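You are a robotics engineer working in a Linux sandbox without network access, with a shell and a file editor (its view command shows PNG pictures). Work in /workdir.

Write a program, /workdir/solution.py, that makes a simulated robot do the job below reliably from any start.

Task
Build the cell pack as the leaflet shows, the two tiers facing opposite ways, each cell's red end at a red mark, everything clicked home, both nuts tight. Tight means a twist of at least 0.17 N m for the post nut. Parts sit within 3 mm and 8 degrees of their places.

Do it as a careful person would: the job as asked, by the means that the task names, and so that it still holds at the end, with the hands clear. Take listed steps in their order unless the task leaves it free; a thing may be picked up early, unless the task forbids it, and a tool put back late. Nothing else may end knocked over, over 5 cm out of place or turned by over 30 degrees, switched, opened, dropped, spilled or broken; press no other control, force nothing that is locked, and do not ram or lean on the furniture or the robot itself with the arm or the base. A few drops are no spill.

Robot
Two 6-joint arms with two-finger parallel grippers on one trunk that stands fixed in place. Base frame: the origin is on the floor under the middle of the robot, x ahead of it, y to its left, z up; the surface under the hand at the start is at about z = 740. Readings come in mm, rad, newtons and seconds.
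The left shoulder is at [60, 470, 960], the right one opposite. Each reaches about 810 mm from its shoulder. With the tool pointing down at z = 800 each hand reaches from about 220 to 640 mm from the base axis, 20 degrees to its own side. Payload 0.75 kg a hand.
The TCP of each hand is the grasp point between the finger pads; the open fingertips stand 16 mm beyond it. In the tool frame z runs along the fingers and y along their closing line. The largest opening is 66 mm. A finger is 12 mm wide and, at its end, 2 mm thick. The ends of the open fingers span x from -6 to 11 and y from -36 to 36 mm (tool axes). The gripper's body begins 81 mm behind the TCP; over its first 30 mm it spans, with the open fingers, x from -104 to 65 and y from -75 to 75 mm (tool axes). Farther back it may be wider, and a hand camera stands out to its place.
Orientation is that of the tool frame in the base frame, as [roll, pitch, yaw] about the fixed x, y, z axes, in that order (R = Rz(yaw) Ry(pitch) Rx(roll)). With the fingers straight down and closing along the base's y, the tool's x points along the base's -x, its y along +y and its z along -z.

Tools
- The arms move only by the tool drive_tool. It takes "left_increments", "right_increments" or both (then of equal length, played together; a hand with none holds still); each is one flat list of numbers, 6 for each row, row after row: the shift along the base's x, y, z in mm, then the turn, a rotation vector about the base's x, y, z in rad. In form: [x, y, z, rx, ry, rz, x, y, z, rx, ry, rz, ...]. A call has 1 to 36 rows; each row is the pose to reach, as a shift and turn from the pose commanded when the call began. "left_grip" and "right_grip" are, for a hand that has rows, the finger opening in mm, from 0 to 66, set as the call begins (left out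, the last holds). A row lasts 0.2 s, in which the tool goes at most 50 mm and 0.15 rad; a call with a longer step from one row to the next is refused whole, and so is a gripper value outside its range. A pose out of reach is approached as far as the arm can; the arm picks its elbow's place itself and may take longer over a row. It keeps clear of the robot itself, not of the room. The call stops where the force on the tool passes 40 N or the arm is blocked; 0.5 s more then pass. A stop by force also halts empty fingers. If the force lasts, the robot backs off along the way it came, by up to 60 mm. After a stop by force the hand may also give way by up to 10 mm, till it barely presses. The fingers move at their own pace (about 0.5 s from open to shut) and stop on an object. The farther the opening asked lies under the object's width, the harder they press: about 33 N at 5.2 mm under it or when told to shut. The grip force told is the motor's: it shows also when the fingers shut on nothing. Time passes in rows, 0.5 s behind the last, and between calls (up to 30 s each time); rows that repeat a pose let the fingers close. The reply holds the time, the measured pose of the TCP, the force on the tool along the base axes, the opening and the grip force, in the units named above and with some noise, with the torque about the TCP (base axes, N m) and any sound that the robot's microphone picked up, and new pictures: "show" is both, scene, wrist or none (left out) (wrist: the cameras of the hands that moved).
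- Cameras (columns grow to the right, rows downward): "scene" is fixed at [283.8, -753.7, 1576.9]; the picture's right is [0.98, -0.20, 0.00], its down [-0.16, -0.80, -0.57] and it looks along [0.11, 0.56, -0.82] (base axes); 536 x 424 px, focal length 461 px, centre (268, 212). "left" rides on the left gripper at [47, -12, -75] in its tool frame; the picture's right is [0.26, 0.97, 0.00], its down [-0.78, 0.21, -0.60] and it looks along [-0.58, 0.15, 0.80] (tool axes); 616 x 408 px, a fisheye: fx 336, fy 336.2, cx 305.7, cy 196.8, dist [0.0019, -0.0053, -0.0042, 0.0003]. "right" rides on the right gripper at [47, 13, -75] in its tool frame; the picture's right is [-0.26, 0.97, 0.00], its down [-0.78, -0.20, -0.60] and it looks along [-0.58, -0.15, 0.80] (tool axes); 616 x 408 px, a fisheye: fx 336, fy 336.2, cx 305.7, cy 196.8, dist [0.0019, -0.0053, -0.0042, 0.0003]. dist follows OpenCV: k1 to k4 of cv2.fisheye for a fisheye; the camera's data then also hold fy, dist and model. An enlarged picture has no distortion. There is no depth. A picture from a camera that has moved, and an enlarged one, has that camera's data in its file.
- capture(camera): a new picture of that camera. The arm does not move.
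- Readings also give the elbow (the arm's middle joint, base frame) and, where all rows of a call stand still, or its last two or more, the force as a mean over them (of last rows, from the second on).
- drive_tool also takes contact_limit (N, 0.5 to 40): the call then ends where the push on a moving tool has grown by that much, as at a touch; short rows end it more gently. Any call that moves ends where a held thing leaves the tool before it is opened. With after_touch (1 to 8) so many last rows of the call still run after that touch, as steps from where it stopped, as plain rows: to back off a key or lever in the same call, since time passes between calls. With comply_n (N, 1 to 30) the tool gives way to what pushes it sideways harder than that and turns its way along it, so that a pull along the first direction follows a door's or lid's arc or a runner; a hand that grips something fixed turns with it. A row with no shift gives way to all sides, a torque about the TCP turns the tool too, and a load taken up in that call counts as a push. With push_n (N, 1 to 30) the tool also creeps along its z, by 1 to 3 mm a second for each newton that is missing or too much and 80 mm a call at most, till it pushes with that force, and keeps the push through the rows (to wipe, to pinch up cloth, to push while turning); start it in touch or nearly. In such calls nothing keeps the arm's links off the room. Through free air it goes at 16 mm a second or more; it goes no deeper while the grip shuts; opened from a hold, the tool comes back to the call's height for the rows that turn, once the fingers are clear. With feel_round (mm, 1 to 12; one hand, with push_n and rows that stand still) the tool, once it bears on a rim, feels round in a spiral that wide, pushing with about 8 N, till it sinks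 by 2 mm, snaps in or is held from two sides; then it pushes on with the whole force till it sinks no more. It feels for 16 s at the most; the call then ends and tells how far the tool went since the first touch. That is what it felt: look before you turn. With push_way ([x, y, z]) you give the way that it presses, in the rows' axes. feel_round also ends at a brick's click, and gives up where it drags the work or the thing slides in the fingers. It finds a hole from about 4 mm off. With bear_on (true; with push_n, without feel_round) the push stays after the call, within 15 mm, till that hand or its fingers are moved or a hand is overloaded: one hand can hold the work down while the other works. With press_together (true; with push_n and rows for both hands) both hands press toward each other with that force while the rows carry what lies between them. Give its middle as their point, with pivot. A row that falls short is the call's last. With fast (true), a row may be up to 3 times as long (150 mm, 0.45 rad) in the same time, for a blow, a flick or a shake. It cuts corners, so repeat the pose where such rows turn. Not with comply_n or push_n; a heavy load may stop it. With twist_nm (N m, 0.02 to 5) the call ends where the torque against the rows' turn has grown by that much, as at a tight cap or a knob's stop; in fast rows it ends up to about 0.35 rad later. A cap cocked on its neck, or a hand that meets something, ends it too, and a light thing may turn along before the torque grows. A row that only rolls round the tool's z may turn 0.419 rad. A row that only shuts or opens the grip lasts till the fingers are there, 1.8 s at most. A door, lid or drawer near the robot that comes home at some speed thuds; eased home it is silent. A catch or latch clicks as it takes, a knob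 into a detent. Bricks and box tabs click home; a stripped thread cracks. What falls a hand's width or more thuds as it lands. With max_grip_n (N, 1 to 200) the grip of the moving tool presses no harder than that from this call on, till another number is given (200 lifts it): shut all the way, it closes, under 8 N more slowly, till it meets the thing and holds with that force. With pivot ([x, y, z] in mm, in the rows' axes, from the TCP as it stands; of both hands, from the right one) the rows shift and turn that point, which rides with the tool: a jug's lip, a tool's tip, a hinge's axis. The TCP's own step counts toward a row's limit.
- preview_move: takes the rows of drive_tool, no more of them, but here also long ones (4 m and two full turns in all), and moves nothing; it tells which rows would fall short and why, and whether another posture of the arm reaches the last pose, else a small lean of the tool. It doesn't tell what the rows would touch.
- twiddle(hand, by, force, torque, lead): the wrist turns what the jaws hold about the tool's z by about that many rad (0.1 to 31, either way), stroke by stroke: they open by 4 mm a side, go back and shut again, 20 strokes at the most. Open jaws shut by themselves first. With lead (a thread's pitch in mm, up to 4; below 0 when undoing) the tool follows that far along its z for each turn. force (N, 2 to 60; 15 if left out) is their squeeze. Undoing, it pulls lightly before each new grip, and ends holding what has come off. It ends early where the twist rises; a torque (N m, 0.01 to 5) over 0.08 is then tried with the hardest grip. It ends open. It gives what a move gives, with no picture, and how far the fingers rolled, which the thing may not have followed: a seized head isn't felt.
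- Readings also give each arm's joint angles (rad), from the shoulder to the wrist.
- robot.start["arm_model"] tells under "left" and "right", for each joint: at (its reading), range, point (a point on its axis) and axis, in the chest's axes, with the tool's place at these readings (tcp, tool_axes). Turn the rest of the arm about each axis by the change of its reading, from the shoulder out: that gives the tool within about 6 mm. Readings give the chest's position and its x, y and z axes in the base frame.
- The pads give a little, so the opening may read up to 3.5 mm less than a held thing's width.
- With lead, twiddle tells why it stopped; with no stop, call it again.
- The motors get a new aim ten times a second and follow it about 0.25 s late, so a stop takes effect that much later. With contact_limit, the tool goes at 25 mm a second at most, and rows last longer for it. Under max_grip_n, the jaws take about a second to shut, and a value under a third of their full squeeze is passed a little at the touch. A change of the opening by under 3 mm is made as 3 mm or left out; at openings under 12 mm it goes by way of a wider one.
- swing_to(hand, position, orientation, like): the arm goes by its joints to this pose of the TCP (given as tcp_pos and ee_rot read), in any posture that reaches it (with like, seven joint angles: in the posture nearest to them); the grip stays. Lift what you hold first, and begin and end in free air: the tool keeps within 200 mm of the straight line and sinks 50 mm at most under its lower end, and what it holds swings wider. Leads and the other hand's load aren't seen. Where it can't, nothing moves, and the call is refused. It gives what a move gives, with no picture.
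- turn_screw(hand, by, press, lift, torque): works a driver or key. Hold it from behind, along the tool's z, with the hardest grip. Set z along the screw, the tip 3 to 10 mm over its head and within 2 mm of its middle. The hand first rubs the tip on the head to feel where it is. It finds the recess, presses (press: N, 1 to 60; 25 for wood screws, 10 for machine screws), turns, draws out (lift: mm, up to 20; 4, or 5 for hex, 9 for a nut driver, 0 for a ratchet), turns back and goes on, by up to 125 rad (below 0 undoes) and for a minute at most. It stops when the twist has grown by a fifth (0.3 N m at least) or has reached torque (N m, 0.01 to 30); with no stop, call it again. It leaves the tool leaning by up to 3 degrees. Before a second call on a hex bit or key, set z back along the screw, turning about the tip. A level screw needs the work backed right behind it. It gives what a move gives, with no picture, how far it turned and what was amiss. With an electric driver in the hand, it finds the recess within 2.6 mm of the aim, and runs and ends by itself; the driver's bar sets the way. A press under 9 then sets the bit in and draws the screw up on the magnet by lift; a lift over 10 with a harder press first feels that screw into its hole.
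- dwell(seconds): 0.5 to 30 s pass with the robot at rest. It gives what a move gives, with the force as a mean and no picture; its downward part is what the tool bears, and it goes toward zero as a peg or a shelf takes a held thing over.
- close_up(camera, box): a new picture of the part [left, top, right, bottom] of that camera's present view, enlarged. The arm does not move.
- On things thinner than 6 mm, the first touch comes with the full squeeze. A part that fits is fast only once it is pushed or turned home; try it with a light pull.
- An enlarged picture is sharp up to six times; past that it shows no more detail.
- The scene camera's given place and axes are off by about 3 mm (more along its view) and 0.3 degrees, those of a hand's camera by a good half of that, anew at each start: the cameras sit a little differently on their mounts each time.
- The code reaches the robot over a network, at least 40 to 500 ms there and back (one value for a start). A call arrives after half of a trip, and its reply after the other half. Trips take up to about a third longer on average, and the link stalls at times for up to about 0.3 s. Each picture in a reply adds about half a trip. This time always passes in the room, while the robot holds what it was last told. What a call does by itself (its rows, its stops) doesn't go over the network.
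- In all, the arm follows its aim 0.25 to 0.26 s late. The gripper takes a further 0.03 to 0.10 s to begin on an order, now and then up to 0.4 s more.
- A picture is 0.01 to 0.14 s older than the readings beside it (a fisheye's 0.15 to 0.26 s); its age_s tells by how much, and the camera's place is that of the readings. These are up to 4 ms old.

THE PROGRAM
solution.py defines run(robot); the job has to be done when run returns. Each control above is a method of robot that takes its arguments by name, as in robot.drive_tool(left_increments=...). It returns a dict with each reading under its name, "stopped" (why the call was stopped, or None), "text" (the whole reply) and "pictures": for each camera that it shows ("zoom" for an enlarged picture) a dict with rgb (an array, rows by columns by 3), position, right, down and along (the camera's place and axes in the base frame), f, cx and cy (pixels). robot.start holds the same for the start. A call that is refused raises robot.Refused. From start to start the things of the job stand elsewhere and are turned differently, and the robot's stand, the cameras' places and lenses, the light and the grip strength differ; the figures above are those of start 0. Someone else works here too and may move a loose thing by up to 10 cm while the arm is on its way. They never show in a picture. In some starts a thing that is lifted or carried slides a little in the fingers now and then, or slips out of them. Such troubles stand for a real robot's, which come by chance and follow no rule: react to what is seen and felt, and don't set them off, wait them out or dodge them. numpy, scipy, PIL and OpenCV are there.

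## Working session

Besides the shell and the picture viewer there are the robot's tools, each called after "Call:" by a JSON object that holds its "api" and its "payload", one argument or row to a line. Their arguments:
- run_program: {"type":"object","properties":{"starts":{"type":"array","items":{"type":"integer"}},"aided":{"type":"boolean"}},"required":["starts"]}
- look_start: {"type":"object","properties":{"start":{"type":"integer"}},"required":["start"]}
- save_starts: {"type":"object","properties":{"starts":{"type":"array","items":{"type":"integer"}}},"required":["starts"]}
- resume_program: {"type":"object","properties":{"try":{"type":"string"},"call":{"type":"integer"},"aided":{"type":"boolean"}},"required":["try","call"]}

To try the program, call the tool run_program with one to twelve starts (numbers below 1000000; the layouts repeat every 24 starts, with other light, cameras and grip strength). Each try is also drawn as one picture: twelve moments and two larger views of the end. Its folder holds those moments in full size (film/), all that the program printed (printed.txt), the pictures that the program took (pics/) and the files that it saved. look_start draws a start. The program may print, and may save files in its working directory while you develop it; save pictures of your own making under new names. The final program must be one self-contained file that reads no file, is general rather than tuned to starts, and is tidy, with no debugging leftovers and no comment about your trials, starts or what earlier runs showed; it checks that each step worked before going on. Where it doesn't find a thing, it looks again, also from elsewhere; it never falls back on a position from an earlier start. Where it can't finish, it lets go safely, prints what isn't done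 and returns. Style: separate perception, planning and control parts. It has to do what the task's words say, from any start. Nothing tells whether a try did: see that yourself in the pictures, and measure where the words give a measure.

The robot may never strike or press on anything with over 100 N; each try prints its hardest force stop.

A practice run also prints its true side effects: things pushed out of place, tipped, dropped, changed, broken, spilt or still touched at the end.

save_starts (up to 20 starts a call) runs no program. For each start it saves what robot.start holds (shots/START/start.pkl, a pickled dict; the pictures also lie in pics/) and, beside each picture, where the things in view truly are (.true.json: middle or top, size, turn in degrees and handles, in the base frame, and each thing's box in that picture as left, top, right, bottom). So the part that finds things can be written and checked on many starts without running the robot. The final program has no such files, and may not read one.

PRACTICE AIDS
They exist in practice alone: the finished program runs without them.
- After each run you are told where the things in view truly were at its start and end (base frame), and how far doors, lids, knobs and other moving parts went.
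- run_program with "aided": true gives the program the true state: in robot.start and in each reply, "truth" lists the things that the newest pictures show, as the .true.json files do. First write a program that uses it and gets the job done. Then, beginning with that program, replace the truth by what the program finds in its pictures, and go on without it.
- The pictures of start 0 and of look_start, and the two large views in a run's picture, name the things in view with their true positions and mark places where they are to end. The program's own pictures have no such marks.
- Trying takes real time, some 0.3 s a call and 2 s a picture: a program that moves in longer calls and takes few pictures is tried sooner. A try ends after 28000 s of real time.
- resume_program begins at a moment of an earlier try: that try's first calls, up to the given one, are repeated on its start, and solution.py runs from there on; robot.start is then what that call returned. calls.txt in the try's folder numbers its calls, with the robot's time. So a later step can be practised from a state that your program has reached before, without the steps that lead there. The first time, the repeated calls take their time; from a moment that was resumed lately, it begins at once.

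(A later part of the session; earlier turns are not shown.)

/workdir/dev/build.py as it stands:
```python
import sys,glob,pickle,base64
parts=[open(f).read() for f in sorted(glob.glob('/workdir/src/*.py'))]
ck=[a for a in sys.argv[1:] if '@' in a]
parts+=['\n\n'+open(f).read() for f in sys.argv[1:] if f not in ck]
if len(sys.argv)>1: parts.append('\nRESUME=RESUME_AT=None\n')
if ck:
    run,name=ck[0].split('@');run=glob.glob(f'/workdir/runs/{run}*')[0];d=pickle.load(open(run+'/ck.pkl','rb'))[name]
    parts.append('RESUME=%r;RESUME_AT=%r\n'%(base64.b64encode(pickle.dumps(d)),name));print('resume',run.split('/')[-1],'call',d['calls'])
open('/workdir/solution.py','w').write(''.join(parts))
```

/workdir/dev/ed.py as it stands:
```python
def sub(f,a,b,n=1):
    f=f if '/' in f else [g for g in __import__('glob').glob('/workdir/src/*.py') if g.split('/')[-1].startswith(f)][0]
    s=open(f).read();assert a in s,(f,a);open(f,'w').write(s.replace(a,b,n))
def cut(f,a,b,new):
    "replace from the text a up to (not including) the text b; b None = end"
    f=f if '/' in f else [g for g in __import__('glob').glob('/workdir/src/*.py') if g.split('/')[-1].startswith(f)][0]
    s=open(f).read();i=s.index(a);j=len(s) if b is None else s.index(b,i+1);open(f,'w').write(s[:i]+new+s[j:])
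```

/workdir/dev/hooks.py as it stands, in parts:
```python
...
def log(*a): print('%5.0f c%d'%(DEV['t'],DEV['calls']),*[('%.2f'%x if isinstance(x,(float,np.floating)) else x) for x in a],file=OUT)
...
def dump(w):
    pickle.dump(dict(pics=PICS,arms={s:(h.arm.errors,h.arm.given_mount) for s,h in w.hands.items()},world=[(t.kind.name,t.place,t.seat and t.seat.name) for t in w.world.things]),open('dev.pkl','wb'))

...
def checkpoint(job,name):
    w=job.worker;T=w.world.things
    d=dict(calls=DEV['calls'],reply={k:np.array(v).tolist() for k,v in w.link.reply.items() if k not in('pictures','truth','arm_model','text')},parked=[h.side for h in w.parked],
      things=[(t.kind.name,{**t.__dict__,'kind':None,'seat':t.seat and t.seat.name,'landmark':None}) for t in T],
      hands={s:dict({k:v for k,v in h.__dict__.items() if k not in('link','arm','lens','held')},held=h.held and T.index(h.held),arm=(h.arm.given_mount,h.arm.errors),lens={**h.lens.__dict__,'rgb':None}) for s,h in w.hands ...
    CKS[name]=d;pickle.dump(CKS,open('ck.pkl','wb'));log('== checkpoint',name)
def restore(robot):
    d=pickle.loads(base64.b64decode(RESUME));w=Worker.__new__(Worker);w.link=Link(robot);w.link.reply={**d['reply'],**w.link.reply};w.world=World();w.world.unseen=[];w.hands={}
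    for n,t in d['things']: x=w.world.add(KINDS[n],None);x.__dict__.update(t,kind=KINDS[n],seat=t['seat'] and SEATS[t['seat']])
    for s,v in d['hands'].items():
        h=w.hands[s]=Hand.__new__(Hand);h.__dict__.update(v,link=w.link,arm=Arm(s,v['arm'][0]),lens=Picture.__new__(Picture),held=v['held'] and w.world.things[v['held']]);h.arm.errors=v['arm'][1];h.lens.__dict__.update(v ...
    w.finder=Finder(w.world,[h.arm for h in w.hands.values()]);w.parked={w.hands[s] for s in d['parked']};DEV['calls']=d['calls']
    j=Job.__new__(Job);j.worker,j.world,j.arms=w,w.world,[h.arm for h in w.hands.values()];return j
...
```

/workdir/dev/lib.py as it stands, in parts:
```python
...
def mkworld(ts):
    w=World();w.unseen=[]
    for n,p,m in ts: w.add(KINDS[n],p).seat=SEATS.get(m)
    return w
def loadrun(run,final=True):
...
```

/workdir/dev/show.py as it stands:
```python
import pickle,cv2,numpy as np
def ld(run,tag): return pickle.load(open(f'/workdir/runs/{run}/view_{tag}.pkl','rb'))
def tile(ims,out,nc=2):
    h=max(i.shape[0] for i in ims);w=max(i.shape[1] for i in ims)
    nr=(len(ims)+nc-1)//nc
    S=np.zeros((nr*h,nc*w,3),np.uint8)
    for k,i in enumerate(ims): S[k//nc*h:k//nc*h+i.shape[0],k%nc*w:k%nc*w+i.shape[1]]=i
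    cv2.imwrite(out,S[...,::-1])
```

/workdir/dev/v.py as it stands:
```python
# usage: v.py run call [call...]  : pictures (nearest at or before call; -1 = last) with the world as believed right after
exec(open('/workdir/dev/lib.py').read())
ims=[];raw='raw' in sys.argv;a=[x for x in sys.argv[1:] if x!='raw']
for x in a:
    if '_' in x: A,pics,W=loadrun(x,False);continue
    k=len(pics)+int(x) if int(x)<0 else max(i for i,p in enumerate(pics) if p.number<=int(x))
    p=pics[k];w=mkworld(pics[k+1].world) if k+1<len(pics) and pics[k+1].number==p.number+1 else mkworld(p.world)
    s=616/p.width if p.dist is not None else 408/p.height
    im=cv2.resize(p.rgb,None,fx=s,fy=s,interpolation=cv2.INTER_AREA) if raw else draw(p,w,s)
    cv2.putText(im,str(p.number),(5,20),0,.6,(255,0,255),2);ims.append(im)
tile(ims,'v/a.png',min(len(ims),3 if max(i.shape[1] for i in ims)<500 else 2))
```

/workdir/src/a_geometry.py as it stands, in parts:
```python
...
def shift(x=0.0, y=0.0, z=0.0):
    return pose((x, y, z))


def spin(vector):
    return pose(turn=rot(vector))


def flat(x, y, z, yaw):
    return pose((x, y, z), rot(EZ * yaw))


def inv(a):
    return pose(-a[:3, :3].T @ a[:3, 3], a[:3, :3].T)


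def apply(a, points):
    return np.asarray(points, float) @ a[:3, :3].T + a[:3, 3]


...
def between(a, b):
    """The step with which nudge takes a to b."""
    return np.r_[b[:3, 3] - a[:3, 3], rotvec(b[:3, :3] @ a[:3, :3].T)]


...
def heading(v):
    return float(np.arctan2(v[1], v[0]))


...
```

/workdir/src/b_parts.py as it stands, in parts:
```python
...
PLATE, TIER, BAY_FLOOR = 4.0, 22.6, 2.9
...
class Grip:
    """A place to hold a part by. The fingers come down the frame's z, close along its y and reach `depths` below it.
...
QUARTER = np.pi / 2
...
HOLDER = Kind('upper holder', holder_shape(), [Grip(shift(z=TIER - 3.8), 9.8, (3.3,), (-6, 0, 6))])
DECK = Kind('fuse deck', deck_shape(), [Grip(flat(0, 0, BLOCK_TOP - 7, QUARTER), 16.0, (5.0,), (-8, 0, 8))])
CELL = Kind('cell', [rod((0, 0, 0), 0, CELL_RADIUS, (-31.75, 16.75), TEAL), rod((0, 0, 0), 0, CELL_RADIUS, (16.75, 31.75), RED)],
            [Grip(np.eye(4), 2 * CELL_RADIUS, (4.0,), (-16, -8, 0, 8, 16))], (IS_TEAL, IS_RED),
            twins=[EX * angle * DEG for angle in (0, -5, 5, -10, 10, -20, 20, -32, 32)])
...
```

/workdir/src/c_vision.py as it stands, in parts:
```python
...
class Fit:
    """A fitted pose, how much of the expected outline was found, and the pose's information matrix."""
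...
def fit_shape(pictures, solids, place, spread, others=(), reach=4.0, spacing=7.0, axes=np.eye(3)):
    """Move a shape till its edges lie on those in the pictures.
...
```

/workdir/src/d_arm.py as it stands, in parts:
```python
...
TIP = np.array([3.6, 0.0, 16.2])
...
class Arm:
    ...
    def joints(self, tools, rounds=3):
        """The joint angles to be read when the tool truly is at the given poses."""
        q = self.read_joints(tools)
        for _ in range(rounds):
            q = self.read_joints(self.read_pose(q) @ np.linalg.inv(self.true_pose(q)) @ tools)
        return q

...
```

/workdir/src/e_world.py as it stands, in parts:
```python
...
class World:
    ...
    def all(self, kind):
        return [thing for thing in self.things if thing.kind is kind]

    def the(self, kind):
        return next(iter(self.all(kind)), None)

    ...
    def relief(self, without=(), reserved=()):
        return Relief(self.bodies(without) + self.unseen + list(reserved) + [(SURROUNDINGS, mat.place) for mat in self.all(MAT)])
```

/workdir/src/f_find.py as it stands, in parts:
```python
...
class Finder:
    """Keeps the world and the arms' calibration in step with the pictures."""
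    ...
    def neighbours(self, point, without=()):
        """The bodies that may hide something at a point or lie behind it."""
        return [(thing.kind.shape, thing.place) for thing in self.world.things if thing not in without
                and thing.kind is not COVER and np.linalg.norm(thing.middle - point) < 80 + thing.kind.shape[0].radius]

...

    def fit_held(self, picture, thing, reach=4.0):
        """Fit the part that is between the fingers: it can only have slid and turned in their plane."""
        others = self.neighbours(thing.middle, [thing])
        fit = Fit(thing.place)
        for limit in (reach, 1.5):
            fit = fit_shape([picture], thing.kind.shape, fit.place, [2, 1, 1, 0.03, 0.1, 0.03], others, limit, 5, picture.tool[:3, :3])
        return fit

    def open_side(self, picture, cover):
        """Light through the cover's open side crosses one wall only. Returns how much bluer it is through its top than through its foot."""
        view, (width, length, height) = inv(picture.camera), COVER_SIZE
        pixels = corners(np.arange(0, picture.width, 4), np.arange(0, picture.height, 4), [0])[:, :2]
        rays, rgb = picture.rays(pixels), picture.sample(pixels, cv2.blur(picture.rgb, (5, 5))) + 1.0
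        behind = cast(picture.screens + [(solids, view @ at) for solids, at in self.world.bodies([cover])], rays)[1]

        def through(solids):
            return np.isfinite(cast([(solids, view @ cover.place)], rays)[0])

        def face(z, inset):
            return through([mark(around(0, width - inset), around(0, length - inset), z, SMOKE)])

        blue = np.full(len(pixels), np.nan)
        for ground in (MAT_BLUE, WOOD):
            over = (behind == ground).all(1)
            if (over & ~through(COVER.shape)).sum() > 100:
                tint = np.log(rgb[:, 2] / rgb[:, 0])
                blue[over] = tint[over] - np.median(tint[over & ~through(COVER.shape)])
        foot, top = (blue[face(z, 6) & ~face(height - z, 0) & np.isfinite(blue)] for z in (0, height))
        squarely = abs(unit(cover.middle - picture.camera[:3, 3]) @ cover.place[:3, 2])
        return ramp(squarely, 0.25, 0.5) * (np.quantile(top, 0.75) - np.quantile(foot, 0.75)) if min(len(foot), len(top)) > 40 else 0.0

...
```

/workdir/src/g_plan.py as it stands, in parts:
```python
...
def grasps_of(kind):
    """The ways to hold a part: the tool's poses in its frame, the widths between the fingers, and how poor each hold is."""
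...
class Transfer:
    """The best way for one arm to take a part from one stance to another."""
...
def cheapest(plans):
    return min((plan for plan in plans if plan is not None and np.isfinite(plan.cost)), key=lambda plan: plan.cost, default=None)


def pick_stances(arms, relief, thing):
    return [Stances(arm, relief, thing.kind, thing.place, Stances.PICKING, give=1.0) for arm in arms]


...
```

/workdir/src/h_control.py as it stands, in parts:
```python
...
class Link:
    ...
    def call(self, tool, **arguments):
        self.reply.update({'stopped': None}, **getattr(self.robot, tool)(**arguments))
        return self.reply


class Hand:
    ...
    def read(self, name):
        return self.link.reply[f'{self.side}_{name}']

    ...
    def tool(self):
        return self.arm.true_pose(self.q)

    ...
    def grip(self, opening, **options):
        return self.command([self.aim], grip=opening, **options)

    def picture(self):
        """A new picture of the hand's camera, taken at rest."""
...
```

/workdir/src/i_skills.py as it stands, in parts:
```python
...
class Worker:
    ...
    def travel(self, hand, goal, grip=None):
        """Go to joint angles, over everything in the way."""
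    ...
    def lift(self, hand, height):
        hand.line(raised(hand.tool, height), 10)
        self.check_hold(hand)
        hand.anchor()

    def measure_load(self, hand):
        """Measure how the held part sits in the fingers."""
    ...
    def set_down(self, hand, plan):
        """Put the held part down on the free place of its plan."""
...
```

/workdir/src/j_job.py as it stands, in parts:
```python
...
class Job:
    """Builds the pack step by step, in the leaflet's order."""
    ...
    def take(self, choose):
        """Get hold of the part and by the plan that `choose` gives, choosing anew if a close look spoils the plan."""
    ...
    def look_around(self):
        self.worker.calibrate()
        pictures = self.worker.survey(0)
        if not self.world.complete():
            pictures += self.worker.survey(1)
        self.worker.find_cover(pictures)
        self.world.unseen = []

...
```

```bash
cd /workdir; for s in 5 13 0 9; do echo "== $s"; grep -v sight runs/020_start$s/log.txt | grep -A100 -m1 measure | cut -c1-150 | grep -v 'e0) base' | tail -n 60 | awk -v s=$s 's==13 || /open|upper|uppe|pack|held|grasp/' | tail -22; done; python3 dev/v.py 020_start5 -1 -2 020_start9 -1 020_start13 -1
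```

```text
== 5
  202 c79   open side 0.06
  210 c82   open side 0.05
  230 c89   grasp miss [-0.29 -0.51 -0.44 -0.07 -0.21  0.06] gap 16.00 33.10
  233 c92   held 0.99 144 [ 0.41 -0.09 -0.34  3.05 -0.17  0.44]
  240 c96   released plug(455 156 773 y120 e49) in pack [-77.91 206.28  22.9  -23.11  85.89  21.2 ] gap 28.90
  262 c104   grasp miss [-0.53  0.65 -1.24  0.11 -0.06 -0.12] gap 20.00 16.30
  265 c107   held 0.98 61 [ 0.06 -0.1  -0.08 -0.17 -0.53 -0.3 ]
  271 c111   released cove(293 -73 760 y90 e0) in pack [-238.22  -13.01  -10.04   -0.55    0.47   -1.74] gap 31.90
  290 c118   grasp miss [ 0.53  0.54  0.81  0.03 -0.21 -0.35] gap 16.90 32.80
  295 c122   held 0.83 142 [-0.55 -0.03  0.19  0.07 -4.72  0.04]
  301 c126   released cell(436 262 760 y-90 e36) in pack [-84.73 309.95   9.78   0.15   0.72 -91.65] gap 29.90
  319 c133   grasp miss [ 0.5   0.18  0.86  0.11 -0.01 -0.15] gap 9.80 33.50
  333 c140   released base(438 -24 756 y3 e0) in pack [0. 0. 0. 0. 0. 0.] gap 21.80
  335 c142   pack False [0. 0. 0. 0. 0. 0.] [437.97 -23.54 750.95]
  335 c142   pack True [ 4.8   0.04 -0.4  -0.19 -0.76 -0.15] [442.78 -23.5  750.55]
  335 c142 approach l uppe(524 217 751 y-178 e0) cost 0.63 tilts 23 22 w 9.80 21.80 to upper holder
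  353 c148   grasp miss [ 0.35 -0.48  0.51  0.1  -0.25 -0.22] gap 9.20 32.70
  359 c151   held 0.57 196 [-1.91  0.89  0.83 -2.49 -1.3  -0.88]
  359 c151   pack False [0. 0. 0. 0. 0. 0.] [442.78 -23.5  750.55]
  359 c151   pack False [0. 0. 0. 0. 0. 0.] [442.78 -23.5  750.55]
  359 c151   pack False [0. 0. 0. 0. 0. 0.] [442.78 -23.5  750.55]
== 13
  223 c94   held 0.92 202 [ 0.21 -0.03 -0.5  -0.09  0.09  0.26]
  226 c96   sink 10.72 [-1.08  1.7  -6.77] F [-7.4, 12.5, 5.8]
  228 c98   released cell(341 -3 747 y-90 e76) in pack [-232.93  103.05   -3.1    -0.04    0.63  -90.1 ] gap 29.80
  230 c99 approach l plug(502 112 755 y132 e17) cost 0.59 tilts 8 8 w 16.60 28.60 to [495.35 175.41 754.9 ]
  236 c102   measure plug 0.90 202 [-0.17  0.22 -0.89  2.62 -3.09  0.01]
  236 c102   seen [-0.7  -0.4  -0.96  1.9  -2.47 -0.83] ok
  240 c104   grasp miss [-0.12 -0.05 -0.65  0.14 -0.16 -0.02] gap 15.80 32.50
  243 c107   held 0.77 127 [ 0.38 -0.23 -0.8   0.38  2.86 -0.04]
  247 c109   sink 10.16 [-0.23  0.32 -2.81] F [-12.6, 9.8, 9.1]
  249 c111   released plug(500 184 756 y150 e42) in pack [-78.8  289.19   6.33 -46.19  81.21  46.8 ] gap 28.80
  250 c112 approach r cove(447 -168 760 y-102 e0) cost 0.28 tilts 3 0 w 40.20 52.20 to [ 396.59 -205.95  760.  ]
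  263 c116   measure cover 0.96 187 [ 1.29 -0.2  -1.1  -1.57  2.81 -0.49]
  263 c116   seen [ 1.29 -0.2  -1.1  -1.57  2.81 -0.49] ok
  269 c119   grasp miss [ 1.81  0.55  2.14  0.13 -0.3   0.1 ] gap 38.80 12.60
  272 c122   held 0.96 148 [-1.65 -0.3   1.53  0.01  1.87 -0.59]
  276 c124   sink 10.37 [-1.35 -0.86 -5.07] F [-1.0, -0.6, 12.5]
  278 c126   released cove(412 -218 760 y60 e0) in pack [-180.2   -94.67    9.77   23.07   88.22  -23.72] gap 51.80
  279 c127 approach l uppe(577 157 751 y-180 e0) cost 0.98 tilts 23 23 w 9.80 21.80 to [618.02 216.01 750.  ]
  294 c131   unsteady 2
  294 c131   seen [ 0.35  0.23  0.29  0.07 -0.51  0.05] ok
  298 c133   grasp miss [-0.28 -0.43 -0.28  0.09 -0.18 -0.17] gap 9.30 32.40
  301 c135 STOPPED drive_tool stopped in row 4 (left hand): the held thing left the tool; the commanded pose is now the measured one
== 0
  227 c83   open side -0.11
  237 c87   open side 0.02
  246 c91   open side -0.09
  267 c99   grasp miss [ 0.49 -0.56  1.23 -0.13 -0.17  0.32] gap 16.80 33.10
  270 c102   held 0.73 129 [ 0.44  0.34 -0.34 -0.11 -0.48  0.21]
  277 c106   released cell(448 187 758 y90 e53) in pack [-77.22 313.82   8.45   0.86  -0.23  89.99] gap 29.80
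  306 c117   grasp miss [ 0.32  0.   -1.37  0.02 -0.16  0.26] gap 15.80 32.90
  310 c120   held 0.93 114 [-0.13  0.12 -0.12  0.12  0.97  0.35]
  317 c124   released plug(278 10 747 y-60 e37) in pack [-238.42  133.74   -3.07  110.35   29.7  -110.6 ] gap 28.80
  319 c125 approach l uppe(527 151 751 y180 e0) cost 0.95 tilts 8 8 w 9.80 21.80 to [558.02 420.   740.  ]
  338 c131   grasp miss [ 0.04  0.23  0.09 -0.01 -0.22  0.11] gap 9.20 32.90
  344 c134   held 0.92 719 [ 1.46  0.33  7.38  0.01 -0.14  0.11]
  350 c138   released uppe(557 421 743 y180 e0) in pack [ 31.85 540.04  -8.69   0.62   0.19 179.82] gap 22.20
  372 c149   grasp miss [ 0.59  0.19  1.68  0.05 -0.08  0.2 ] gap 9.60 32.80
  384 c154   released base(485 5 753 y1 e0) in pack [0. 0. 0. 0. 0. 0.] gap 21.60
  390 c158   pack True [-0.22 -0.17  0.04  0.38 -0.   -0.3 ] [484.86   4.44 748.  ]
  390 c158 approach l uppe(557 421 743 y180 e0) cost 1.34 tilts 22 22 w 9.80 21.80 to upper holder
  404 c163   grasp miss [ 0.46  0.34 -0.03 -0.1  -0.45 -0.07] gap 9.20 33.00
  415 c168   held 0.91 846 [ 2.19  0.64  3.83 -0.22  0.16  0.17]
  415 c168   pack False [0. 0. 0. 0. 0. 0.] [484.86   4.44 748.  ]
  415 c168   pack False [0. 0. 0. 0. 0. 0.] [484.86   4.44 748.  ]
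  415 c168   pack False [0. 0. 0. 0. 0. 0.] [484.86   4.44 748.  ]
== 9
  213 c76   grasp miss [ 0.82  0.57  0.72  0.06 -0.16 -0.13] gap 15.80 32.80
  217 c79   held 1.00 128 [ 0.95  0.28  0.55  0.08  0.3  -0.12]
  224 c83   released plug(443 -195 755 y-60 e46) in pack [ -84.1  -147.81    4.65  110.58   28.41 -111.43] gap 28.80
  247 c92   grasp miss [ 0.45 -0.54 -1.05  0.1  -0.19 -0.22] gap 27.70 33.00
  253 c96   held 0.98 187 [ 0.1   0.08 -0.35  0.19  0.27  0.02]
  260 c100   released gree(357 -123 752 y-90 e58) in pack [-166.31  -78.95    2.33 -126.58    2.1   127.83] gap 40.70
  276 c108   grasp miss [ 1.01  0.95  1.57  0.14 -0.21  0.03] gap 40.10 12.30
  283 c112   held 0.90 135 [ 1.55  0.58  0.5  -1.69  1.21  0.91]
  290 c116   released cove(282 22 747 y-90 e0) in pack [-229.3    66.99   -3.41 -126.43    2.23  127.58] gap 51.90
  292 c117 approach l uppe(528 229 751 y-179 e0) cost 0.28 tilts 0 0 w 9.80 21.80 to [534.02 263.99 750.  ]
  308 c122   grasp miss [ 0.46  0.33 -0.78  0.18 -0.18 -0.01] gap 9.20 33.10
  314 c125   held 0.93 746 [ 0.32  0.04 -0.27  0.14  0.24 -0.08]
  321 c129   released uppe(533 265 751 y150 e0) in pack [  6.33 306.06  -0.13   0.89  -0.35 148.54] gap 22.30
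  341 c136   grasp miss [-0.37 -0.02  1.2   0.09 -0.14  0.1 ] gap 9.90 33.20
  356 c143   released base(491 8 757 y2 e0) in pack [0. 0. 0. 0. 0. 0.] gap 21.80
  359 c145   pack True [ 1.56 -0.37 -2.65 -0.36  0.17 -0.59] [492.71   7.99 749.02]
  359 c145 approach l uppe(533 265 751 y150 e0) cost 1.04 tilts 22 22 w 9.80 21.80 to upper holder
  374 c150   grasp miss [-0.06  0.24 -0.21 -0.1  -0.17 -0.2 ] gap 9.20 33.30
  382 c154   held 0.97 855 [ 0.26 -0.02  0.31 -0.19  0.09 -0.16]
  382 c154   pack False [0. 0. 0. 0. 0. 0.] [492.71   7.99 749.02]
  382 c154   pack False [0. 0. 0. 0. 0. 0.] [492.71   7.99 749.02]
  382 c154   pack False [0. 0. 0. 0. 0. 0.] [492.71   7.99 749.02]
```

View /workdir/v/a.png

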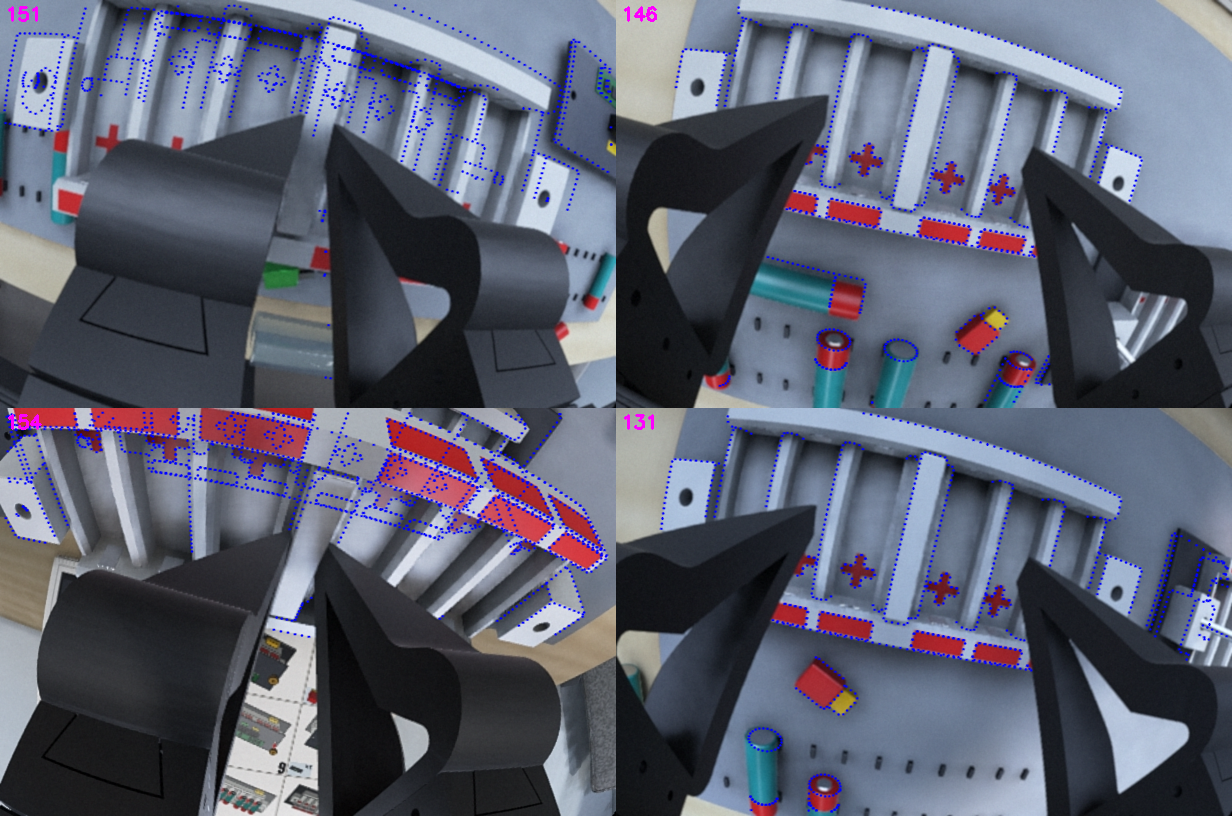

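```bash
cd /workdir; cat > /tmp/e.py <<'E'
exec(open('/workdir/dev/ed.py').read())
cut('f',"    def fit_held(self","    def open_side",'''    def fit_held(self, picture, thing):
        """Fit the part that is between the fingers: it can only have slid and turned in their plane."""
        others, axes, best = self.neighbours(thing.middle, [thing]), picture.tool[:3, :3], Fit(thing.place)
        for slid, turned in ((0, 0), (4, 0), (8, 0), (2, 0.2), (2, -0.2)):
            about = shift(*apply(picture.tool, TIP))
            fit = Fit(shift(z=-slid) @ about @ spin(axes[:, 1] * turned) @ inv(about) @ thing.place)
            for reach in (4, 1.5):
                fit = fit_shape([picture], thing.kind.shape, fit.place, [2, 1, 1, 0.03, 0.1, 0.03], others, reach, 5, axes)
            best = max(best, fit, key=lambda one: one.share)
            if best.share > thing.kind.convincing + 0.1:
                break
        return best

''')
E
python3 /tmp/e.py
cat > dev/x8.py <<'E'
def run(robot):
    j=restore(robot);w=DEV['W']=j.worker;t=w.world.the(HOLDER)
    try:
      for k in range(4):
        if k==2: HOLDER.grips=[Grip(shift(z=8),19.8,(3.5,),(0,))];grasps_of.cache_clear()
        def choose():
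            rel=w.world.relief([t]);p=pick_stances(j.arms,rel,t)[0];return t,Transfer(p,p)
        hand,plan=j.take(choose);home=hand.tool
        try:
            w.lift(hand,20);w.measure_load(hand);w.link.call('dwell',seconds=5);log('dwelt',hand.read('force'));w.measure_load(hand)
            for d in ((-80,0,80),(0,-100,80),(-80,0,80),(0,0,35)):
                w.travel(hand,hand.arm.joints(shift(*d)@home));w.measure_load(hand)
            w.set_down(hand,plan)
        except Failed as e:
            log('failed',e);t.held=False;hand.held=None;hand.grip(40);w.lift(hand,40)
    except Failed as e: print('failed',e)
    finally: dump(w)
E
python3 dev/build.py dev/hooks.py dev/x8.py 020_start0@looked
cat > /tmp/t.py <<'E'
exec(open('/workdir/dev/lib.py').read())
A,pics,W=loadrun('020_start5',False);p=pics[-1];W=mkworld(p.world);t=W.the(HOLDER);f=Finder(W,list(A.values())).fit_held(p,t);print(f.share,np.kron(np.eye(2),p.tool[:3,:3].T)@between(t.place,f.place))
E
python3 /tmp/t.py
```

```text
resume 020_start0 call 91
0.8273809523809524 [-3.09  0.16  4.77 -0.   -0.02 -0.  ]
```

Call:
{"api": "resume_program", "payload": {
  "try": "020_start0",
  "call": 91
}}

```text
start 0: the program ran to its end; ended at 295 s after 20 calls; force stops 0; side effects: none; picture: runs/021_start0/film.png
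truly, at the start (base frame, mm): pack base middle [520.0, -122.0, 782.0], turned -91.0 degrees; upper cell holder middle [527.0, 148.0, 761.0], turned 89.0 degrees; fuse deck middle [519.0, -392.0, 767.0], turned -91.0 degrees; lithium cell middle [333.0, 23.0, 759.0], turned 10.0 degrees; lithium cell middle [442.0, 91.0, 759.0], turned 15.0 degrees; lithium cell middle [377.0, 131.0, 759.0], turned 89.0 degrees; lithium cell middle [266.0, 127.0, 749.0], turned 0.0 degrees; lithium cell middle [334.0, 272.0, 759.0], turned 149.0 degrees; lithium cell middle [427.0, 278.0, 759.0], turned -144.0 degrees; lithium cell middle [308.0, -295.0, 759.0], turned -87.0 degrees; lithium cell middle [370.0, -332.0, 759.0], turned -91.0 degrees; lithium cell middle [255.0, -393.0, 749.0], turned 32.0 degrees; lithium cell middle [369.0, -408.0, 759.0], turned -91.0 degrees; lithium cell middle [441.0, -463.0, 759.0], turned 166.0 degrees; lithium cell middle [291.0, -506.0, 749.0], turned 177.0 degrees; post nut middle [401.0, -210.0, 758.0], turned 174.0 degrees
truly, at the end (base frame, mm): pack base middle [528.0, -131.0, 782.0], turned -95.0 degrees; upper cell holder middle [503.0, 73.0, 766.0], turned 92.0 degrees; fuse deck middle [519.0, -392.0, 767.0], turned -91.0 degrees; lithium cell middle [333.0, 23.0, 759.0], turned 10.0 degrees; lithium cell middle [424.0, 86.0, 759.0], turned -166.0 degrees; lithium cell middle [377.0, 131.0, 759.0], turned 89.0 degrees; lithium cell middle [266.0, 127.0, 749.0], turned 0.0 degrees; lithium cell middle [334.0, 272.0, 759.0], turned 149.0 degrees; lithium cell middle [427.0, 278.0, 759.0], turned -144.0 degrees; lithium cell middle [308.0, -295.0, 759.0], turned -87.0 degrees; lithium cell middle [255.0, -393.0, 749.0], turned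 32.0 degrees; lithium cell middle [369.0, -408.0, 759.0], turned -91.0 degrees; lithium cell middle [441.0, -463.0, 759.0], turned 166.0 degrees; lithium cell middle [291.0, -506.0, 749.0], turned 177.0 degrees; post nut middle [401.0, -210.0, 758.0], turned 174.0 degrees; post nut middle [351.0, -239.0, 758.0], turned -91.0 degrees
failed the upper holder does not show clearly
```

```bash
cd /workdir; ls runs | tail -2; cut -c1-130 runs/021*/log.txt | grep -v 'sink\|seen\|unsteady' | head -70
```

```text
020_start9
021_start0
    0 c91 approach l uppe(527 151 751 y180 e0) cost 0.03 tilts 8 8 w 9.80 21.80 to [527.4  150.72 750.  ]
  263 c96   grasp miss [-0.13  0.37 -0.04  0.13 -0.05 -0.06] gap 9.20 33.00
  267 c99   held 0.93 301 [ 0.1   0.93 -0.38 -0.44 -0.11 -0.13]
  273 c100 dwelt [6.2, -4.4, -5.8]
  274 c101   held 0.92 300 [ 0.24  0.11 -0.42 -0.01  0.06  0.03]
  278 c103   held 0.90 295 [-0.2  -0.08 -0.    0.03  0.11  0.05]
  283 c105   held 0.38 117 [-1.92  0.34  3.44 -0.96 -2.85  1.25]
  286 c106 STOPPED drive_tool stopped in row 1 (left hand): the held thing left the tool; the commanded pose is now the measured o
  286 c106 failed the upper holder slipped
  291 c109 approach l uppe(518 61 809 y180 e0) cost 0.29 tilts 21 21 w 9.80 21.80 to [518.37  60.56 807.97]
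```

```bash
cd /workdir; cat > dev/x8.py <<'E'
def run(robot):
    j=Job(robot);w=DEV['W']=j.worker;j.look_around();checkpoint(j,'looked')
    HOLDER.grips=[Grip(flat(s*38.5,y,TIER-9,QUARTER),11.0,(8.0,),(0,)) for s in(-1,1) for y in(-19.5,19.5)];grasps_of.cache_clear()
    try:
      for t in [w.world.the(HOLDER),w.world.the(DECK),w.world.all(CELL)[0],w.world.the(HOLDER),w.world.the(DECK),w.world.the(HOLDER)]:
        def choose():
            rel=w.world.relief([t]);return t,cheapest(Transfer(p,p) for p in pick_stances(j.arms,rel,t))
        hand,plan=j.take(choose);home=hand.tool
        try:
            w.lift(hand,20);w.measure_load(hand)
            for d in ((-30,0,60),(0,0,30),(-40,0,50),(0,0,30)):
                w.travel(hand,hand.arm.joints(shift(*d)@home));w.measure_load(hand)
            w.set_down(hand,plan)
        except Failed as e:
            log('failed',e);t.held=False;hand.held=None;hand.grip(40);w.lift(hand,40);t.place=flat(*t.place[:2,3],plan.goal[2,3],heading(t.place[:,0]))
    except Failed as e: print('failed',e)
    finally: dump(w)
E
python3 dev/build.py dev/hooks.py dev/x8.py
```

```text
(no output)
```

Call:
{"api": "run_program", "payload": {
  "starts": [0,5,24]
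}}

```text
start 0: the program ran to its end; ended at 481 s after 230 calls; force stops 0; side effects: none; picture: runs/022_start0/film.png
truly, at the start (base frame, mm): pack base middle [520.0, -122.0, 782.0], turned -91.0 degrees; upper cell holder middle [527.0, 148.0, 761.0], turned 89.0 degrees; fuse deck middle [519.0, -392.0, 767.0], turned -91.0 degrees; lithium cell middle [333.0, 23.0, 759.0], turned 10.0 degrees; lithium cell middle [442.0, 91.0, 759.0], turned 15.0 degrees; lithium cell middle [377.0, 131.0, 759.0], turned 89.0 degrees; lithium cell middle [266.0, 127.0, 749.0], turned 0.0 degrees; lithium cell middle [334.0, 272.0, 759.0], turned 149.0 degrees; lithium cell middle [427.0, 278.0, 759.0], turned -144.0 degrees; lithium cell middle [308.0, -295.0, 759.0], turned -87.0 degrees; lithium cell middle [370.0, -332.0, 759.0], turned -91.0 degrees; lithium cell middle [255.0, -393.0, 749.0], turned 32.0 degrees; lithium cell middle [369.0, -408.0, 759.0], turned -91.0 degrees; lithium cell middle [441.0, -463.0, 759.0], turned 166.0 degrees; lithium cell middle [291.0, -506.0, 749.0], turned 177.0 degrees; post nut middle [401.0, -210.0, 758.0], turned 174.0 degrees
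truly, at the end (base frame, mm): pack base middle [520.0, -122.0, 782.0], turned -91.0 degrees; upper cell holder middle [527.0, 151.0, 761.0], turned 89.0 degrees; fuse deck middle [516.0, -393.0, 767.0], turned -91.0 degrees; lithium cell middle [333.0, 23.0, 759.0], turned 10.0 degrees; lithium cell middle [442.0, 91.0, 759.0], turned 15.0 degrees; lithium cell middle [377.0, 132.0, 759.0], turned 89.0 degrees; lithium cell middle [266.0, 127.0, 749.0], turned 0.0 degrees; lithium cell middle [333.0, 276.0, 759.0], turned 149.0 degrees; lithium cell middle [427.0, 278.0, 759.0], turned -144.0 degrees; lithium cell middle [308.0, -295.0, 759.0], turned -87.0 degrees; lithium cell middle [370.0, -332.0, 759.0], turned -91.0 degrees; lithium cell middle [255.0, -393.0, 749.0], turned 32.0 degrees; lithium cell middle [369.0, -408.0, 759.0], turned -91.0 degrees; lithium cell middle [441.0, -463.0, 759.0], turned 166.0 degrees; lithium cell middle [291.0, -506.0, 749.0], turned 177.0 degrees; post nut middle [401.0, -210.0, 758.0], turned 174.0 degrees

start 5: the program ran to its end; ended at 426 s after 222 calls; force stops 0; side effects: none; picture: runs/022_start5/film.png
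truly, at the start (base frame, mm): pack base middle [528.0, -57.0, 782.0], turned -89.0 degrees; upper cell holder middle [526.0, 213.0, 761.0], turned 91.0 degrees; fuse deck middle [536.0, -327.0, 767.0], turned -89.0 degrees; lithium cell middle [378.0, 115.0, 759.0], turned -89.0 degrees; lithium cell middle [452.0, 124.0, 759.0], turned 172.0 degrees; lithium cell middle [377.0, 191.0, 759.0], turned 91.0 degrees; lithium cell middle [376.0, 229.0, 759.0], turned -89.0 degrees; lithium cell middle [389.0, 398.0, 749.0], turned 90.0 degrees; lithium cell middle [375.0, 305.0, 759.0], turned 91.0 degrees; lithium cell middle [326.0, -215.0, 759.0], turned -123.0 degrees; lithium cell middle [385.0, -272.0, 759.0], turned -89.0 degrees; lithium cell middle [309.0, -331.0, 755.0], turned -119.0 degrees; lithium cell middle [261.0, -362.0, 749.0], turned -35.0 degrees; lithium cell middle [387.0, -386.0, 759.0], turned 91.0 degrees; lithium cell middle [459.0, -416.0, 759.0], turned 157.0 degrees; post nut middle [352.0, -112.0, 758.0], turned -77.0 degrees
truly, at the end (base frame, mm): pack base middle [528.0, -57.0, 782.0], turned -89.0 degrees; upper cell holder middle [521.0, 215.0, 761.0], turned 91.0 degrees; fuse deck middle [531.0, -328.0, 767.0], turned -89.0 degrees; lithium cell middle [378.0, 115.0, 759.0], turned -89.0 degrees; lithium cell middle [452.0, 124.0, 759.0], turned 172.0 degrees; lithium cell middle [377.0, 191.0, 759.0], turned 91.0 degrees; lithium cell middle [376.0, 229.0, 759.0], turned -89.0 degrees; lithium cell middle [385.0, 400.0, 749.0], turned 89.0 degrees; lithium cell middle [375.0, 305.0, 759.0], turned 91.0 degrees; lithium cell middle [326.0, -215.0, 759.0], turned -123.0 degrees; lithium cell middle [385.0, -272.0, 759.0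], turned -89.0 degrees; lithium cell middle [304.0, -340.0, 754.0], turned -1.0 degrees; lithium cell middle [261.0, -362.0, 749.0], turned -35.0 degrees; lithium cell middle [387.0, -386.0, 759.0], turned 91.0 degrees; lithium cell middle [459.0, -416.0, 759.0], turned 157.0 degrees; post nut middle [352.0, -112.0, 758.0], turned -77.0 degrees

start 24: the program ran to its end; ended at 483 s after 232 calls; force stops 0; side effects: none; picture: runs/022_start24/film.png
truly, at the start (base frame, mm): pack base middle [520.0, -122.0, 782.0], turned -91.0 degrees; upper cell holder middle [527.0, 148.0, 761.0], turned 89.0 degrees; fuse deck middle [519.0, -392.0, 767.0], turned -91.0 degrees; lithium cell middle [333.0, 23.0, 759.0], turned 10.0 degrees; lithium cell middle [442.0, 91.0, 759.0], turned 15.0 degrees; lithium cell middle [377.0, 131.0, 759.0], turned 89.0 degrees; lithium cell middle [266.0, 127.0, 749.0], turned 0.0 degrees; lithium cell middle [334.0, 272.0, 759.0], turned 149.0 degrees; lithium cell middle [427.0, 278.0, 759.0], turned -144.0 degrees; lithium cell middle [308.0, -295.0, 759.0], turned -87.0 degrees; lithium cell middle [370.0, -332.0, 759.0], turned -91.0 degrees; lithium cell middle [255.0, -393.0, 749.0], turned 32.0 degrees; lithium cell middle [369.0, -408.0, 759.0], turned -91.0 degrees; lithium cell middle [441.0, -463.0, 759.0], turned 166.0 degrees; lithium cell middle [291.0, -506.0, 749.0], turned 177.0 degrees; post nut middle [401.0, -210.0, 758.0], turned 174.0 degrees
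truly, at the end (base frame, mm): pack base middle [520.0, -122.0, 782.0], turned -91.0 degrees; upper cell holder middle [523.0, 153.0, 761.0], turned 90.0 degrees; fuse deck middle [516.0, -392.0, 767.0], turned -91.0 degrees; lithium cell middle [333.0, 23.0, 759.0], turned 10.0 degrees; lithium cell middle [377.0, 131.0, 759.0], turned 89.0 degrees; lithium cell middle [266.0, 127.0, 749.0], turned 0.0 degrees; lithium cell middle [332.0, 276.0, 759.0], turned 148.0 degrees; lithium cell middle [427.0, 278.0, 759.0], turned -144.0 degrees; lithium cell middle [308.0, -295.0, 759.0], turned -87.0 degrees; lithium cell middle [370.0, -332.0, 759.0], turned -91.0 degrees; lithium cell middle [255.0, -393.0, 749.0], turned 32.0 degrees; lithium cell middle [369.0, -408.0, 759.0], turned -91.0 degrees; lithium cell middle [441.0, -463.0, 759.0], turned 166.0 degrees; lithium cell middle [291.0, -506.0, 749.0], turned 177.0 degrees; post nut middle [351.0, -239.0, 758.0], turned -91.0 degrees; green blade fuse middle [301.0, -68.0, 750.0], turned -136.0 degrees
```

```bash
cd /workdir; for s in 0 5 24; do echo == $s; grep -A200 'checkpoint looked' runs/022_start$s/log.txt| cut -c1-100  | grep -v 'sink\|seen\|unsteady\|released\|measure' | awk '/held 0|held 1/{printf "  %s[%s]",$4,substr($0,index($0,"[")+1,length($0)-index($0,"[")-1);next}{print "";printf "%s",$0}' | sed 's/  */ /g'; echo; done
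```

```text
== 0

 252 c94 == checkpoint looked
 252 c94 approach l uppe(527 151 751 y180 e0) cost 0.00 tilts 0 0 w 11.00 23.00 to [527.47 150.7 7
 266 c99 grasp miss [-0.54 1.17 -2.33 0.34 0.16 0.21] gap 10.20 32.80 0.95[-1.07 0.85 -3.45 -0.17 -0.37 0.07] 0.91[ 0.05 -0.26 0.05 0.07 0.04 0.01] 0.95[-0.11 0.28 -0.04 -0.01 -0.01 -0.01] 0.94[ 0.04 -0.23 0. 0.08 0.04 -0. ] 0.94[-0.08 0.38 0.01 0.05 -0. -0.02] 0.90[-0.21 0.19 -0.47 0.01 -0.04 0. ]
 295 c118 approach r fuse(524 -389 760 y-0 e0) cost 0.00 tilts 0 0 w 16.00 28.00 to [ 523.78 -389.4
 308 c123 grasp miss [ 0.16 -0.83 -0.39 -0.05 -0.04 -0.07] gap 15.60 33.30 0.96[ 0.01 -0.43 -1.02 0.16 -0.1 0.13] 0.97[ 0.04 0.4 -0.09 -0.02 0.02 -0. ] 0.97[ 0.15 -0.34 0.07 -0.03 -0.03 0.02] 0.97[ 0.02 0.36 0.14 -0.01 0.01 0.02] 0.96[ 0.09 -0.42 0.03 0.01 -0.03 0.03] 0.97[-0.03 -0.5 -0.49 0.05 -0.01 -0. ]
 333 c140 approach l cell(340 280 759 y-120 e42) cost 0.00 tilts 1 1 w 18.30 30.30 to [336.19 273.4
 347 c146 grasp miss [-0.74 0.13 -0. -0.07 -0.01 0.01] gap 16.80 32.60 0.69[ 0.52 0.6 -1.8 -0.15 1.08 -0.27] 0.83[ 0.36 -0.13 -0.37 -0.12 -0.65 0.28] 0.72[-0.07 0.02 -0.02 -0.07 0.7 -0.25] 0.84[ 0.14 -0.05 -0.09 -0.06 -0.6 0.24] 0.74[-0.12 0.04 0.08 -0.05 0.58 -0.24] 0.73[-0.07 0.02 0.09 -0.02 -0.02 0.01]
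 368 c163 approach l uppe(527 152 752 y180 e0) cost 0.00 tilts 1 1 w 11.00 23.00 to [526.56 152.33 
 376 c167 grasp miss [ 0.39 0.1 -0.69 0.08 0.02 0.3 ] gap 10.20 32.90 0.91[-0.06 0.14 -0.62 -0.1 0.03 0.19] 0.94[ 0.01 -0.16 -0.33 -0.02 0.03 -0. ] 0.92[ 0.03 0.15 0.03 0.07 -0. -0.02] 0.93[ 0.05 -0.25 0.1 0.1 0.01 -0.02] 0.93[-0.07 0.13 -0.06 0.04 0.01 -0.01] 0.88[-0.74 0.29 -1.13 -0.05 -0.06 0.04]
 404 c185 approach r fuse(522 -390 760 y-0 e0) cost 0.00 tilts 1 1 w 16.00 28.00 to [ 521.78 -389.9
 416 c190 grasp miss [-1.04 -0.92 -1.56 -0.16 -0. -0.09] gap 15.60 32.90 0.96[-0.2 -0.57 -0.56 0.14 -0.07 -0.07] 0.97[ 0.04 0.46 0.06 -0.04 0.01 0. ] 0.96[ 0.06 -0.52 0. 0.02 -0.05 0.04] 0.97[-0.08 0.29 -0.1 0.07 0.01 0. ] 0.96[-0.03 -0.56 0.05 -0. -0.02 -0.01] 0.97[-0.12 -0.46 -0.46 0.04 -0.02 0. ]
 441 c207 approach l uppe(527 153 752 y180 e0) cost 0.00 tilts 1 1 w 11.00 23.00 to [527.01 152.94 
 453 c212 grasp miss [ 0.19 -0.29 -0.73 0.03 -0.08 -0.04] gap 10.20 33.20 0.92[-0.46 0.56 -1.76 -0.01 0.02 -0.03] 0.91[ 0.2 -0.4 -0.05 0.03 0.03 0.08] 0.93[-0.12 0.31 0.02 0. 0.02 -0. ] 0.93[-0.42 -0.38 -0.63 0. -0.04 0.04] 0.93[ 0.25 0.5 0.05 -0.01 -0.01 0.05] 0.90[-0.07 0.28 -0.34 0.04 -0.02 -0.02]
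== 5

 214 c82 == checkpoint looked
 214 c82 approach l uppe(524 217 751 y-178 e0) cost 0.00 tilts 0 0 w 11.00 23.00 to [524. 217.15 
 228 c87 grasp miss [ 0.27 0.29 -1.71 0.24 0.11 -0.06] gap 10.10 32.80 0.95[-0.66 0.38 -0.86 -0.13 -0.11 -0.14] 0.93[ 0.05 -0.52 -0.15 -0.01 0.04 0.05] 0.94[-0.2 0.19 -0. 0.04 -0.04 0. ] 0.94[-0.06 -0.31 -0.01 0.08 -0.01 -0.03] 0.94[-0.02 0.26 -0.04 -0. -0.04 0. ] 0.94[-0.21 0.16 -0.44 -0.08 -0. 0.01]
 252 c104 approach r fuse(539 -323 760 y2 e0) cost 0.00 tilts 0 0 w 16.00 28.00 to [ 538.69 -322.59
 264 c109 grasp miss [-0.67 -0.45 -0.11 0.05 -0.05 0.2 ] gap 15.60 33.10 0.94[-0.33 -0.84 -1.94 0.23 -0.06 0.17] 0.94[ 0.02 0.63 -0.08 -0.15 0. 0.01] 0.94[-0.02 -0.32 -0.1 0.01 -0.03 -0.01] 0.94[-0.08 0.19 -0.03 -0. 0. -0.02] 0.94[-0.26 -0.53 0.04 -0. -0. 0.01] 0.95[-0.08 0.11 -0.28 -0. -0.01 -0.02]
 288 c127 approach l cell(395 402 750 y-180 e36) cost 0.02 tilts 5 5 w 18.30 30.30 to [387.37 402.1
 299 c134 grasp miss [-1.06 0.42 -0.32 0.17 0.23 -0.31] gap 16.90 32.90 0.90[-0.13 -0.07 0.51 0.37 0.12 -0.06] 0.91[-0.08 0.01 0.15 0.59 -0.18 0.11] 0.93[ 0.07 -0.01 -0.11 0.7 0.16 0.05] 0.93[-0.04 -0. 0.06 0.9 -0.07 0.17] 0.94[ 0.06 -0. -0.1 1.06 0.14 0.09] 0.94[ 0. -0.01 -0.03 0.99 0.03 0.12]
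 318 c151 approach l uppe(523 218 751 y-179 e0) cost 0.00 tilts 0 0 w 11.00 23.00 to [522.7 217.84
 326 c155 grasp miss [-0.26 0.69 -1.61 0.18 0.24 -0.36] gap 10.10 32.60 0.93[-0.6 0.03 -0.78 -0.14 -0.18 -0.31] 0.89[ 0.22 -0.57 -0.14 0.1 0.03 0.04] 0.93[-0.13 0.4 -0. -0.05 0.03 0.03] 0.94[-0. -0.32 -0.09 0.04 -0. 0.03] 0.94[-0.16 0.31 0.16 0.02 -0. 0.03] 0.94[-0.2 0.06 -0.4 -0. -0.02 0.02]
 350 c172 approach r fuse(537 -323 759 y2 e0) cost 0.00 tilts 1 1 w 16.00 28.00 to [ 536.48 -322.56
 362 c177 grasp miss [-0.35 -0.88 -0.23 -0.21 -0.16 0.23] gap 15.60 33.00 0.94[ 0.34 -1.17 -2.62 0.16 0.06 0.24] 0.94[ 0.12 0.51 -0.92 -0.01 -0.03 -0.03] 0.94[ 0.01 -0.34 -0.04 0.03 0. -0.01] 0.93[-0.06 0.27 -0.06 0.03 0.01 0.01] 0.93[-0.19 -0.96 -0.13 0.01 -0.02 -0.01] 0.94[-0.02 -0.34 -0.45 0.12 -0.03 0.01]
 388 c197 approach l uppe(521 219 751 y-179 e0) cost 0.00 tilts 1 1 w 11.00 23.00 to [521.29 218.64
 400 c203 grasp miss [ 0.15 0.12 -1.44 0.22 0.08 -0.18] gap 10.10 33.10 0.94[-0.58 0.22 -1.08 -0.06 -0.01 -0.28] 0.94[ 0.08 -0.29 -0.14 0.03 0.01 0.03] 0.94[-0.3 1.59 -0.31 -0.16 -0.1 -0. ] 0.94[ 0.02 -0.27 0.08 0.02 0.03 0.03] 0.94[-0.05 0.22 -0.12 0.05 -0.02 -0.02] 0.94[-0.18 0.73 -1.37 -0.1 -0.05 0.02]
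== 24

 251 c93 == checkpoint looked
 251 c93 approach l uppe(527 151 751 y-180 e0) cost 0.00 tilts 0 0 w 11.00 23.00 to [527.39 151.01 
 265 c98 grasp miss [-0.65 0.96 -1.7 0.12 -0.07 0.09] gap 10.20 32.90 0.95[-0.26 0.18 -0.71 -0.08 -0.14 -0.04] 0.95[-0.16 -0.6 0.05 0.03 0.05 0.03] 0.92[-0.18 0.27 0.15 0.12 -0.07 -0.04] 0.94[-0.41 -0.32 -0.41 0.01 -0.03 0.03] 0.93[-0.13 0.42 0.27 0.01 -0.01 -0.01] 0.94[-0.12 0.37 -0.49 -0.02 -0.03 -0.03]
 292 c115 approach r fuse(524 -389 760 y0 e0) cost 0.00 tilts 0 0 w 16.00 28.00 to [ 523.99 -389.12
 304 c120 grasp miss [-0.15 -0.51 -0.25 -0.2 0.11 0.17] gap 15.60 33.40 0.84[-0.43 -0.57 -0.78 0.25 -0.15 0.11] 0.86[-0.04 1.02 -1.11 0.02 0.03 -0.02] 0.86[ 0.01 -0.38 0.04 -0.25 -0.01 -0.07] 0.85[-0.25 0.97 0.41 0.13 0.04 0.08] 0.86[ 0. -0.38 -0.09 -0.11 -0.01 -0.03] 0.86[ 0.01 0.15 -0.15 -0.01 -0.01 -0. ]
 332 c139 approach l cell(340 280 759 y-120 e42) cost 0.00 tilts 0 0 w 18.30 30.30 to [336.58 273.2
 346 c146 grasp miss [-0.79 0.33 -0.56 0.19 0.14 0.01] gap 16.80 33.00 0.74[ 0.81 0.12 -2.02 -0.19 1.13 -0.31] 0.82[ 0.24 -0.05 -0.24 -0.03 -0.36 0.12] 0.78[-0.16 0.05 0.18 -0.01 0.3 -0.09] 0.83[ 0.18 -0.06 -0.21 -0.03 -0.21 0.09] 0.78[-0.2 0.07 0.24 -0.13 0.21 -0.09] 0.76[ 0.01 -0. -0.02 -0.02 -0.03 0.01]
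 368 c163 approach l uppe(526 152 751 y-180 e0) cost 0.00 tilts 0 0 w 11.00 23.00 to [526.06 152.17
 376 c167 grasp miss [ 0.33 0.51 -0.31 -0.02 -0.1 -0.15] gap 10.20 33.20 0.96[-0.87 0.45 -1.79 -0.25 -0.28 -0.1 ] 0.96[ 0.06 -0.27 0.02 0.03 0.05 0.02] 0.94[-0.15 0.32 0.2 0.08 0. 0.02] 0.96[ 0.1 -0.34 -0.29 0. -0.03 -0.06] 0.94[ 0.01 0.22 -0.01 0.07 0.03 -0. ] 0.95[ 0.53 1.17 -2.12 -0.17 -0.09 -0.08]
 405 c187 approach r fuse(522 -390 760 y-0 e0) cost 0.00 tilts 1 1 w 16.00 28.00 to [ 521.98 -389.6
 419 c193 grasp miss [ 0.28 -0.77 -0.69 -0.24 -0. -0.01] gap 15.60 32.90 0.85[ 0.26 -0.53 -0.54 0.11 -0.13 -0. ] 0.86[-0.05 0.38 -0.07 -0.02 0.05 -0.02] 0.87[ 0.51 -0.4 -0.01 -0. -0.05 -0. ] 0.85[ 0.02 0.43 -0.1 0.08 0.02 0.01] 0.86[-0.02 -0.6 0.37 -0.13 -0.03 -0.03] 0.88[-0.12 -0.44 -0.44 0.1 -0.02 0.01]
 444 c210 approach l uppe(524 154 751 y-180 e0) cost 0.00 tilts 1 1 w 11.00 23.00 to [524.3 153.91
 456 c215 grasp miss [-0.8 0.18 -1.19 0.03 0.24 0.2 ] gap 10.20 32.70 0.95[ 0.08 -0.07 -0.74 -0.32 -0.03 -0.11] 0.91[ 0.16 -0.57 0.02 0.19 0.06 0.06] 0.95[-0.06 0.14 -0.02 0. 0.04 0.02] 0.95[ 0.08 -0.3 -0.04 0.02 -0.03 0.02] 0.96[-0.16 0.23 0.19 0.07 0. 0.02] 0.94[-0.28 0.13 0.01 0.03 -0.04 0.08]
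```

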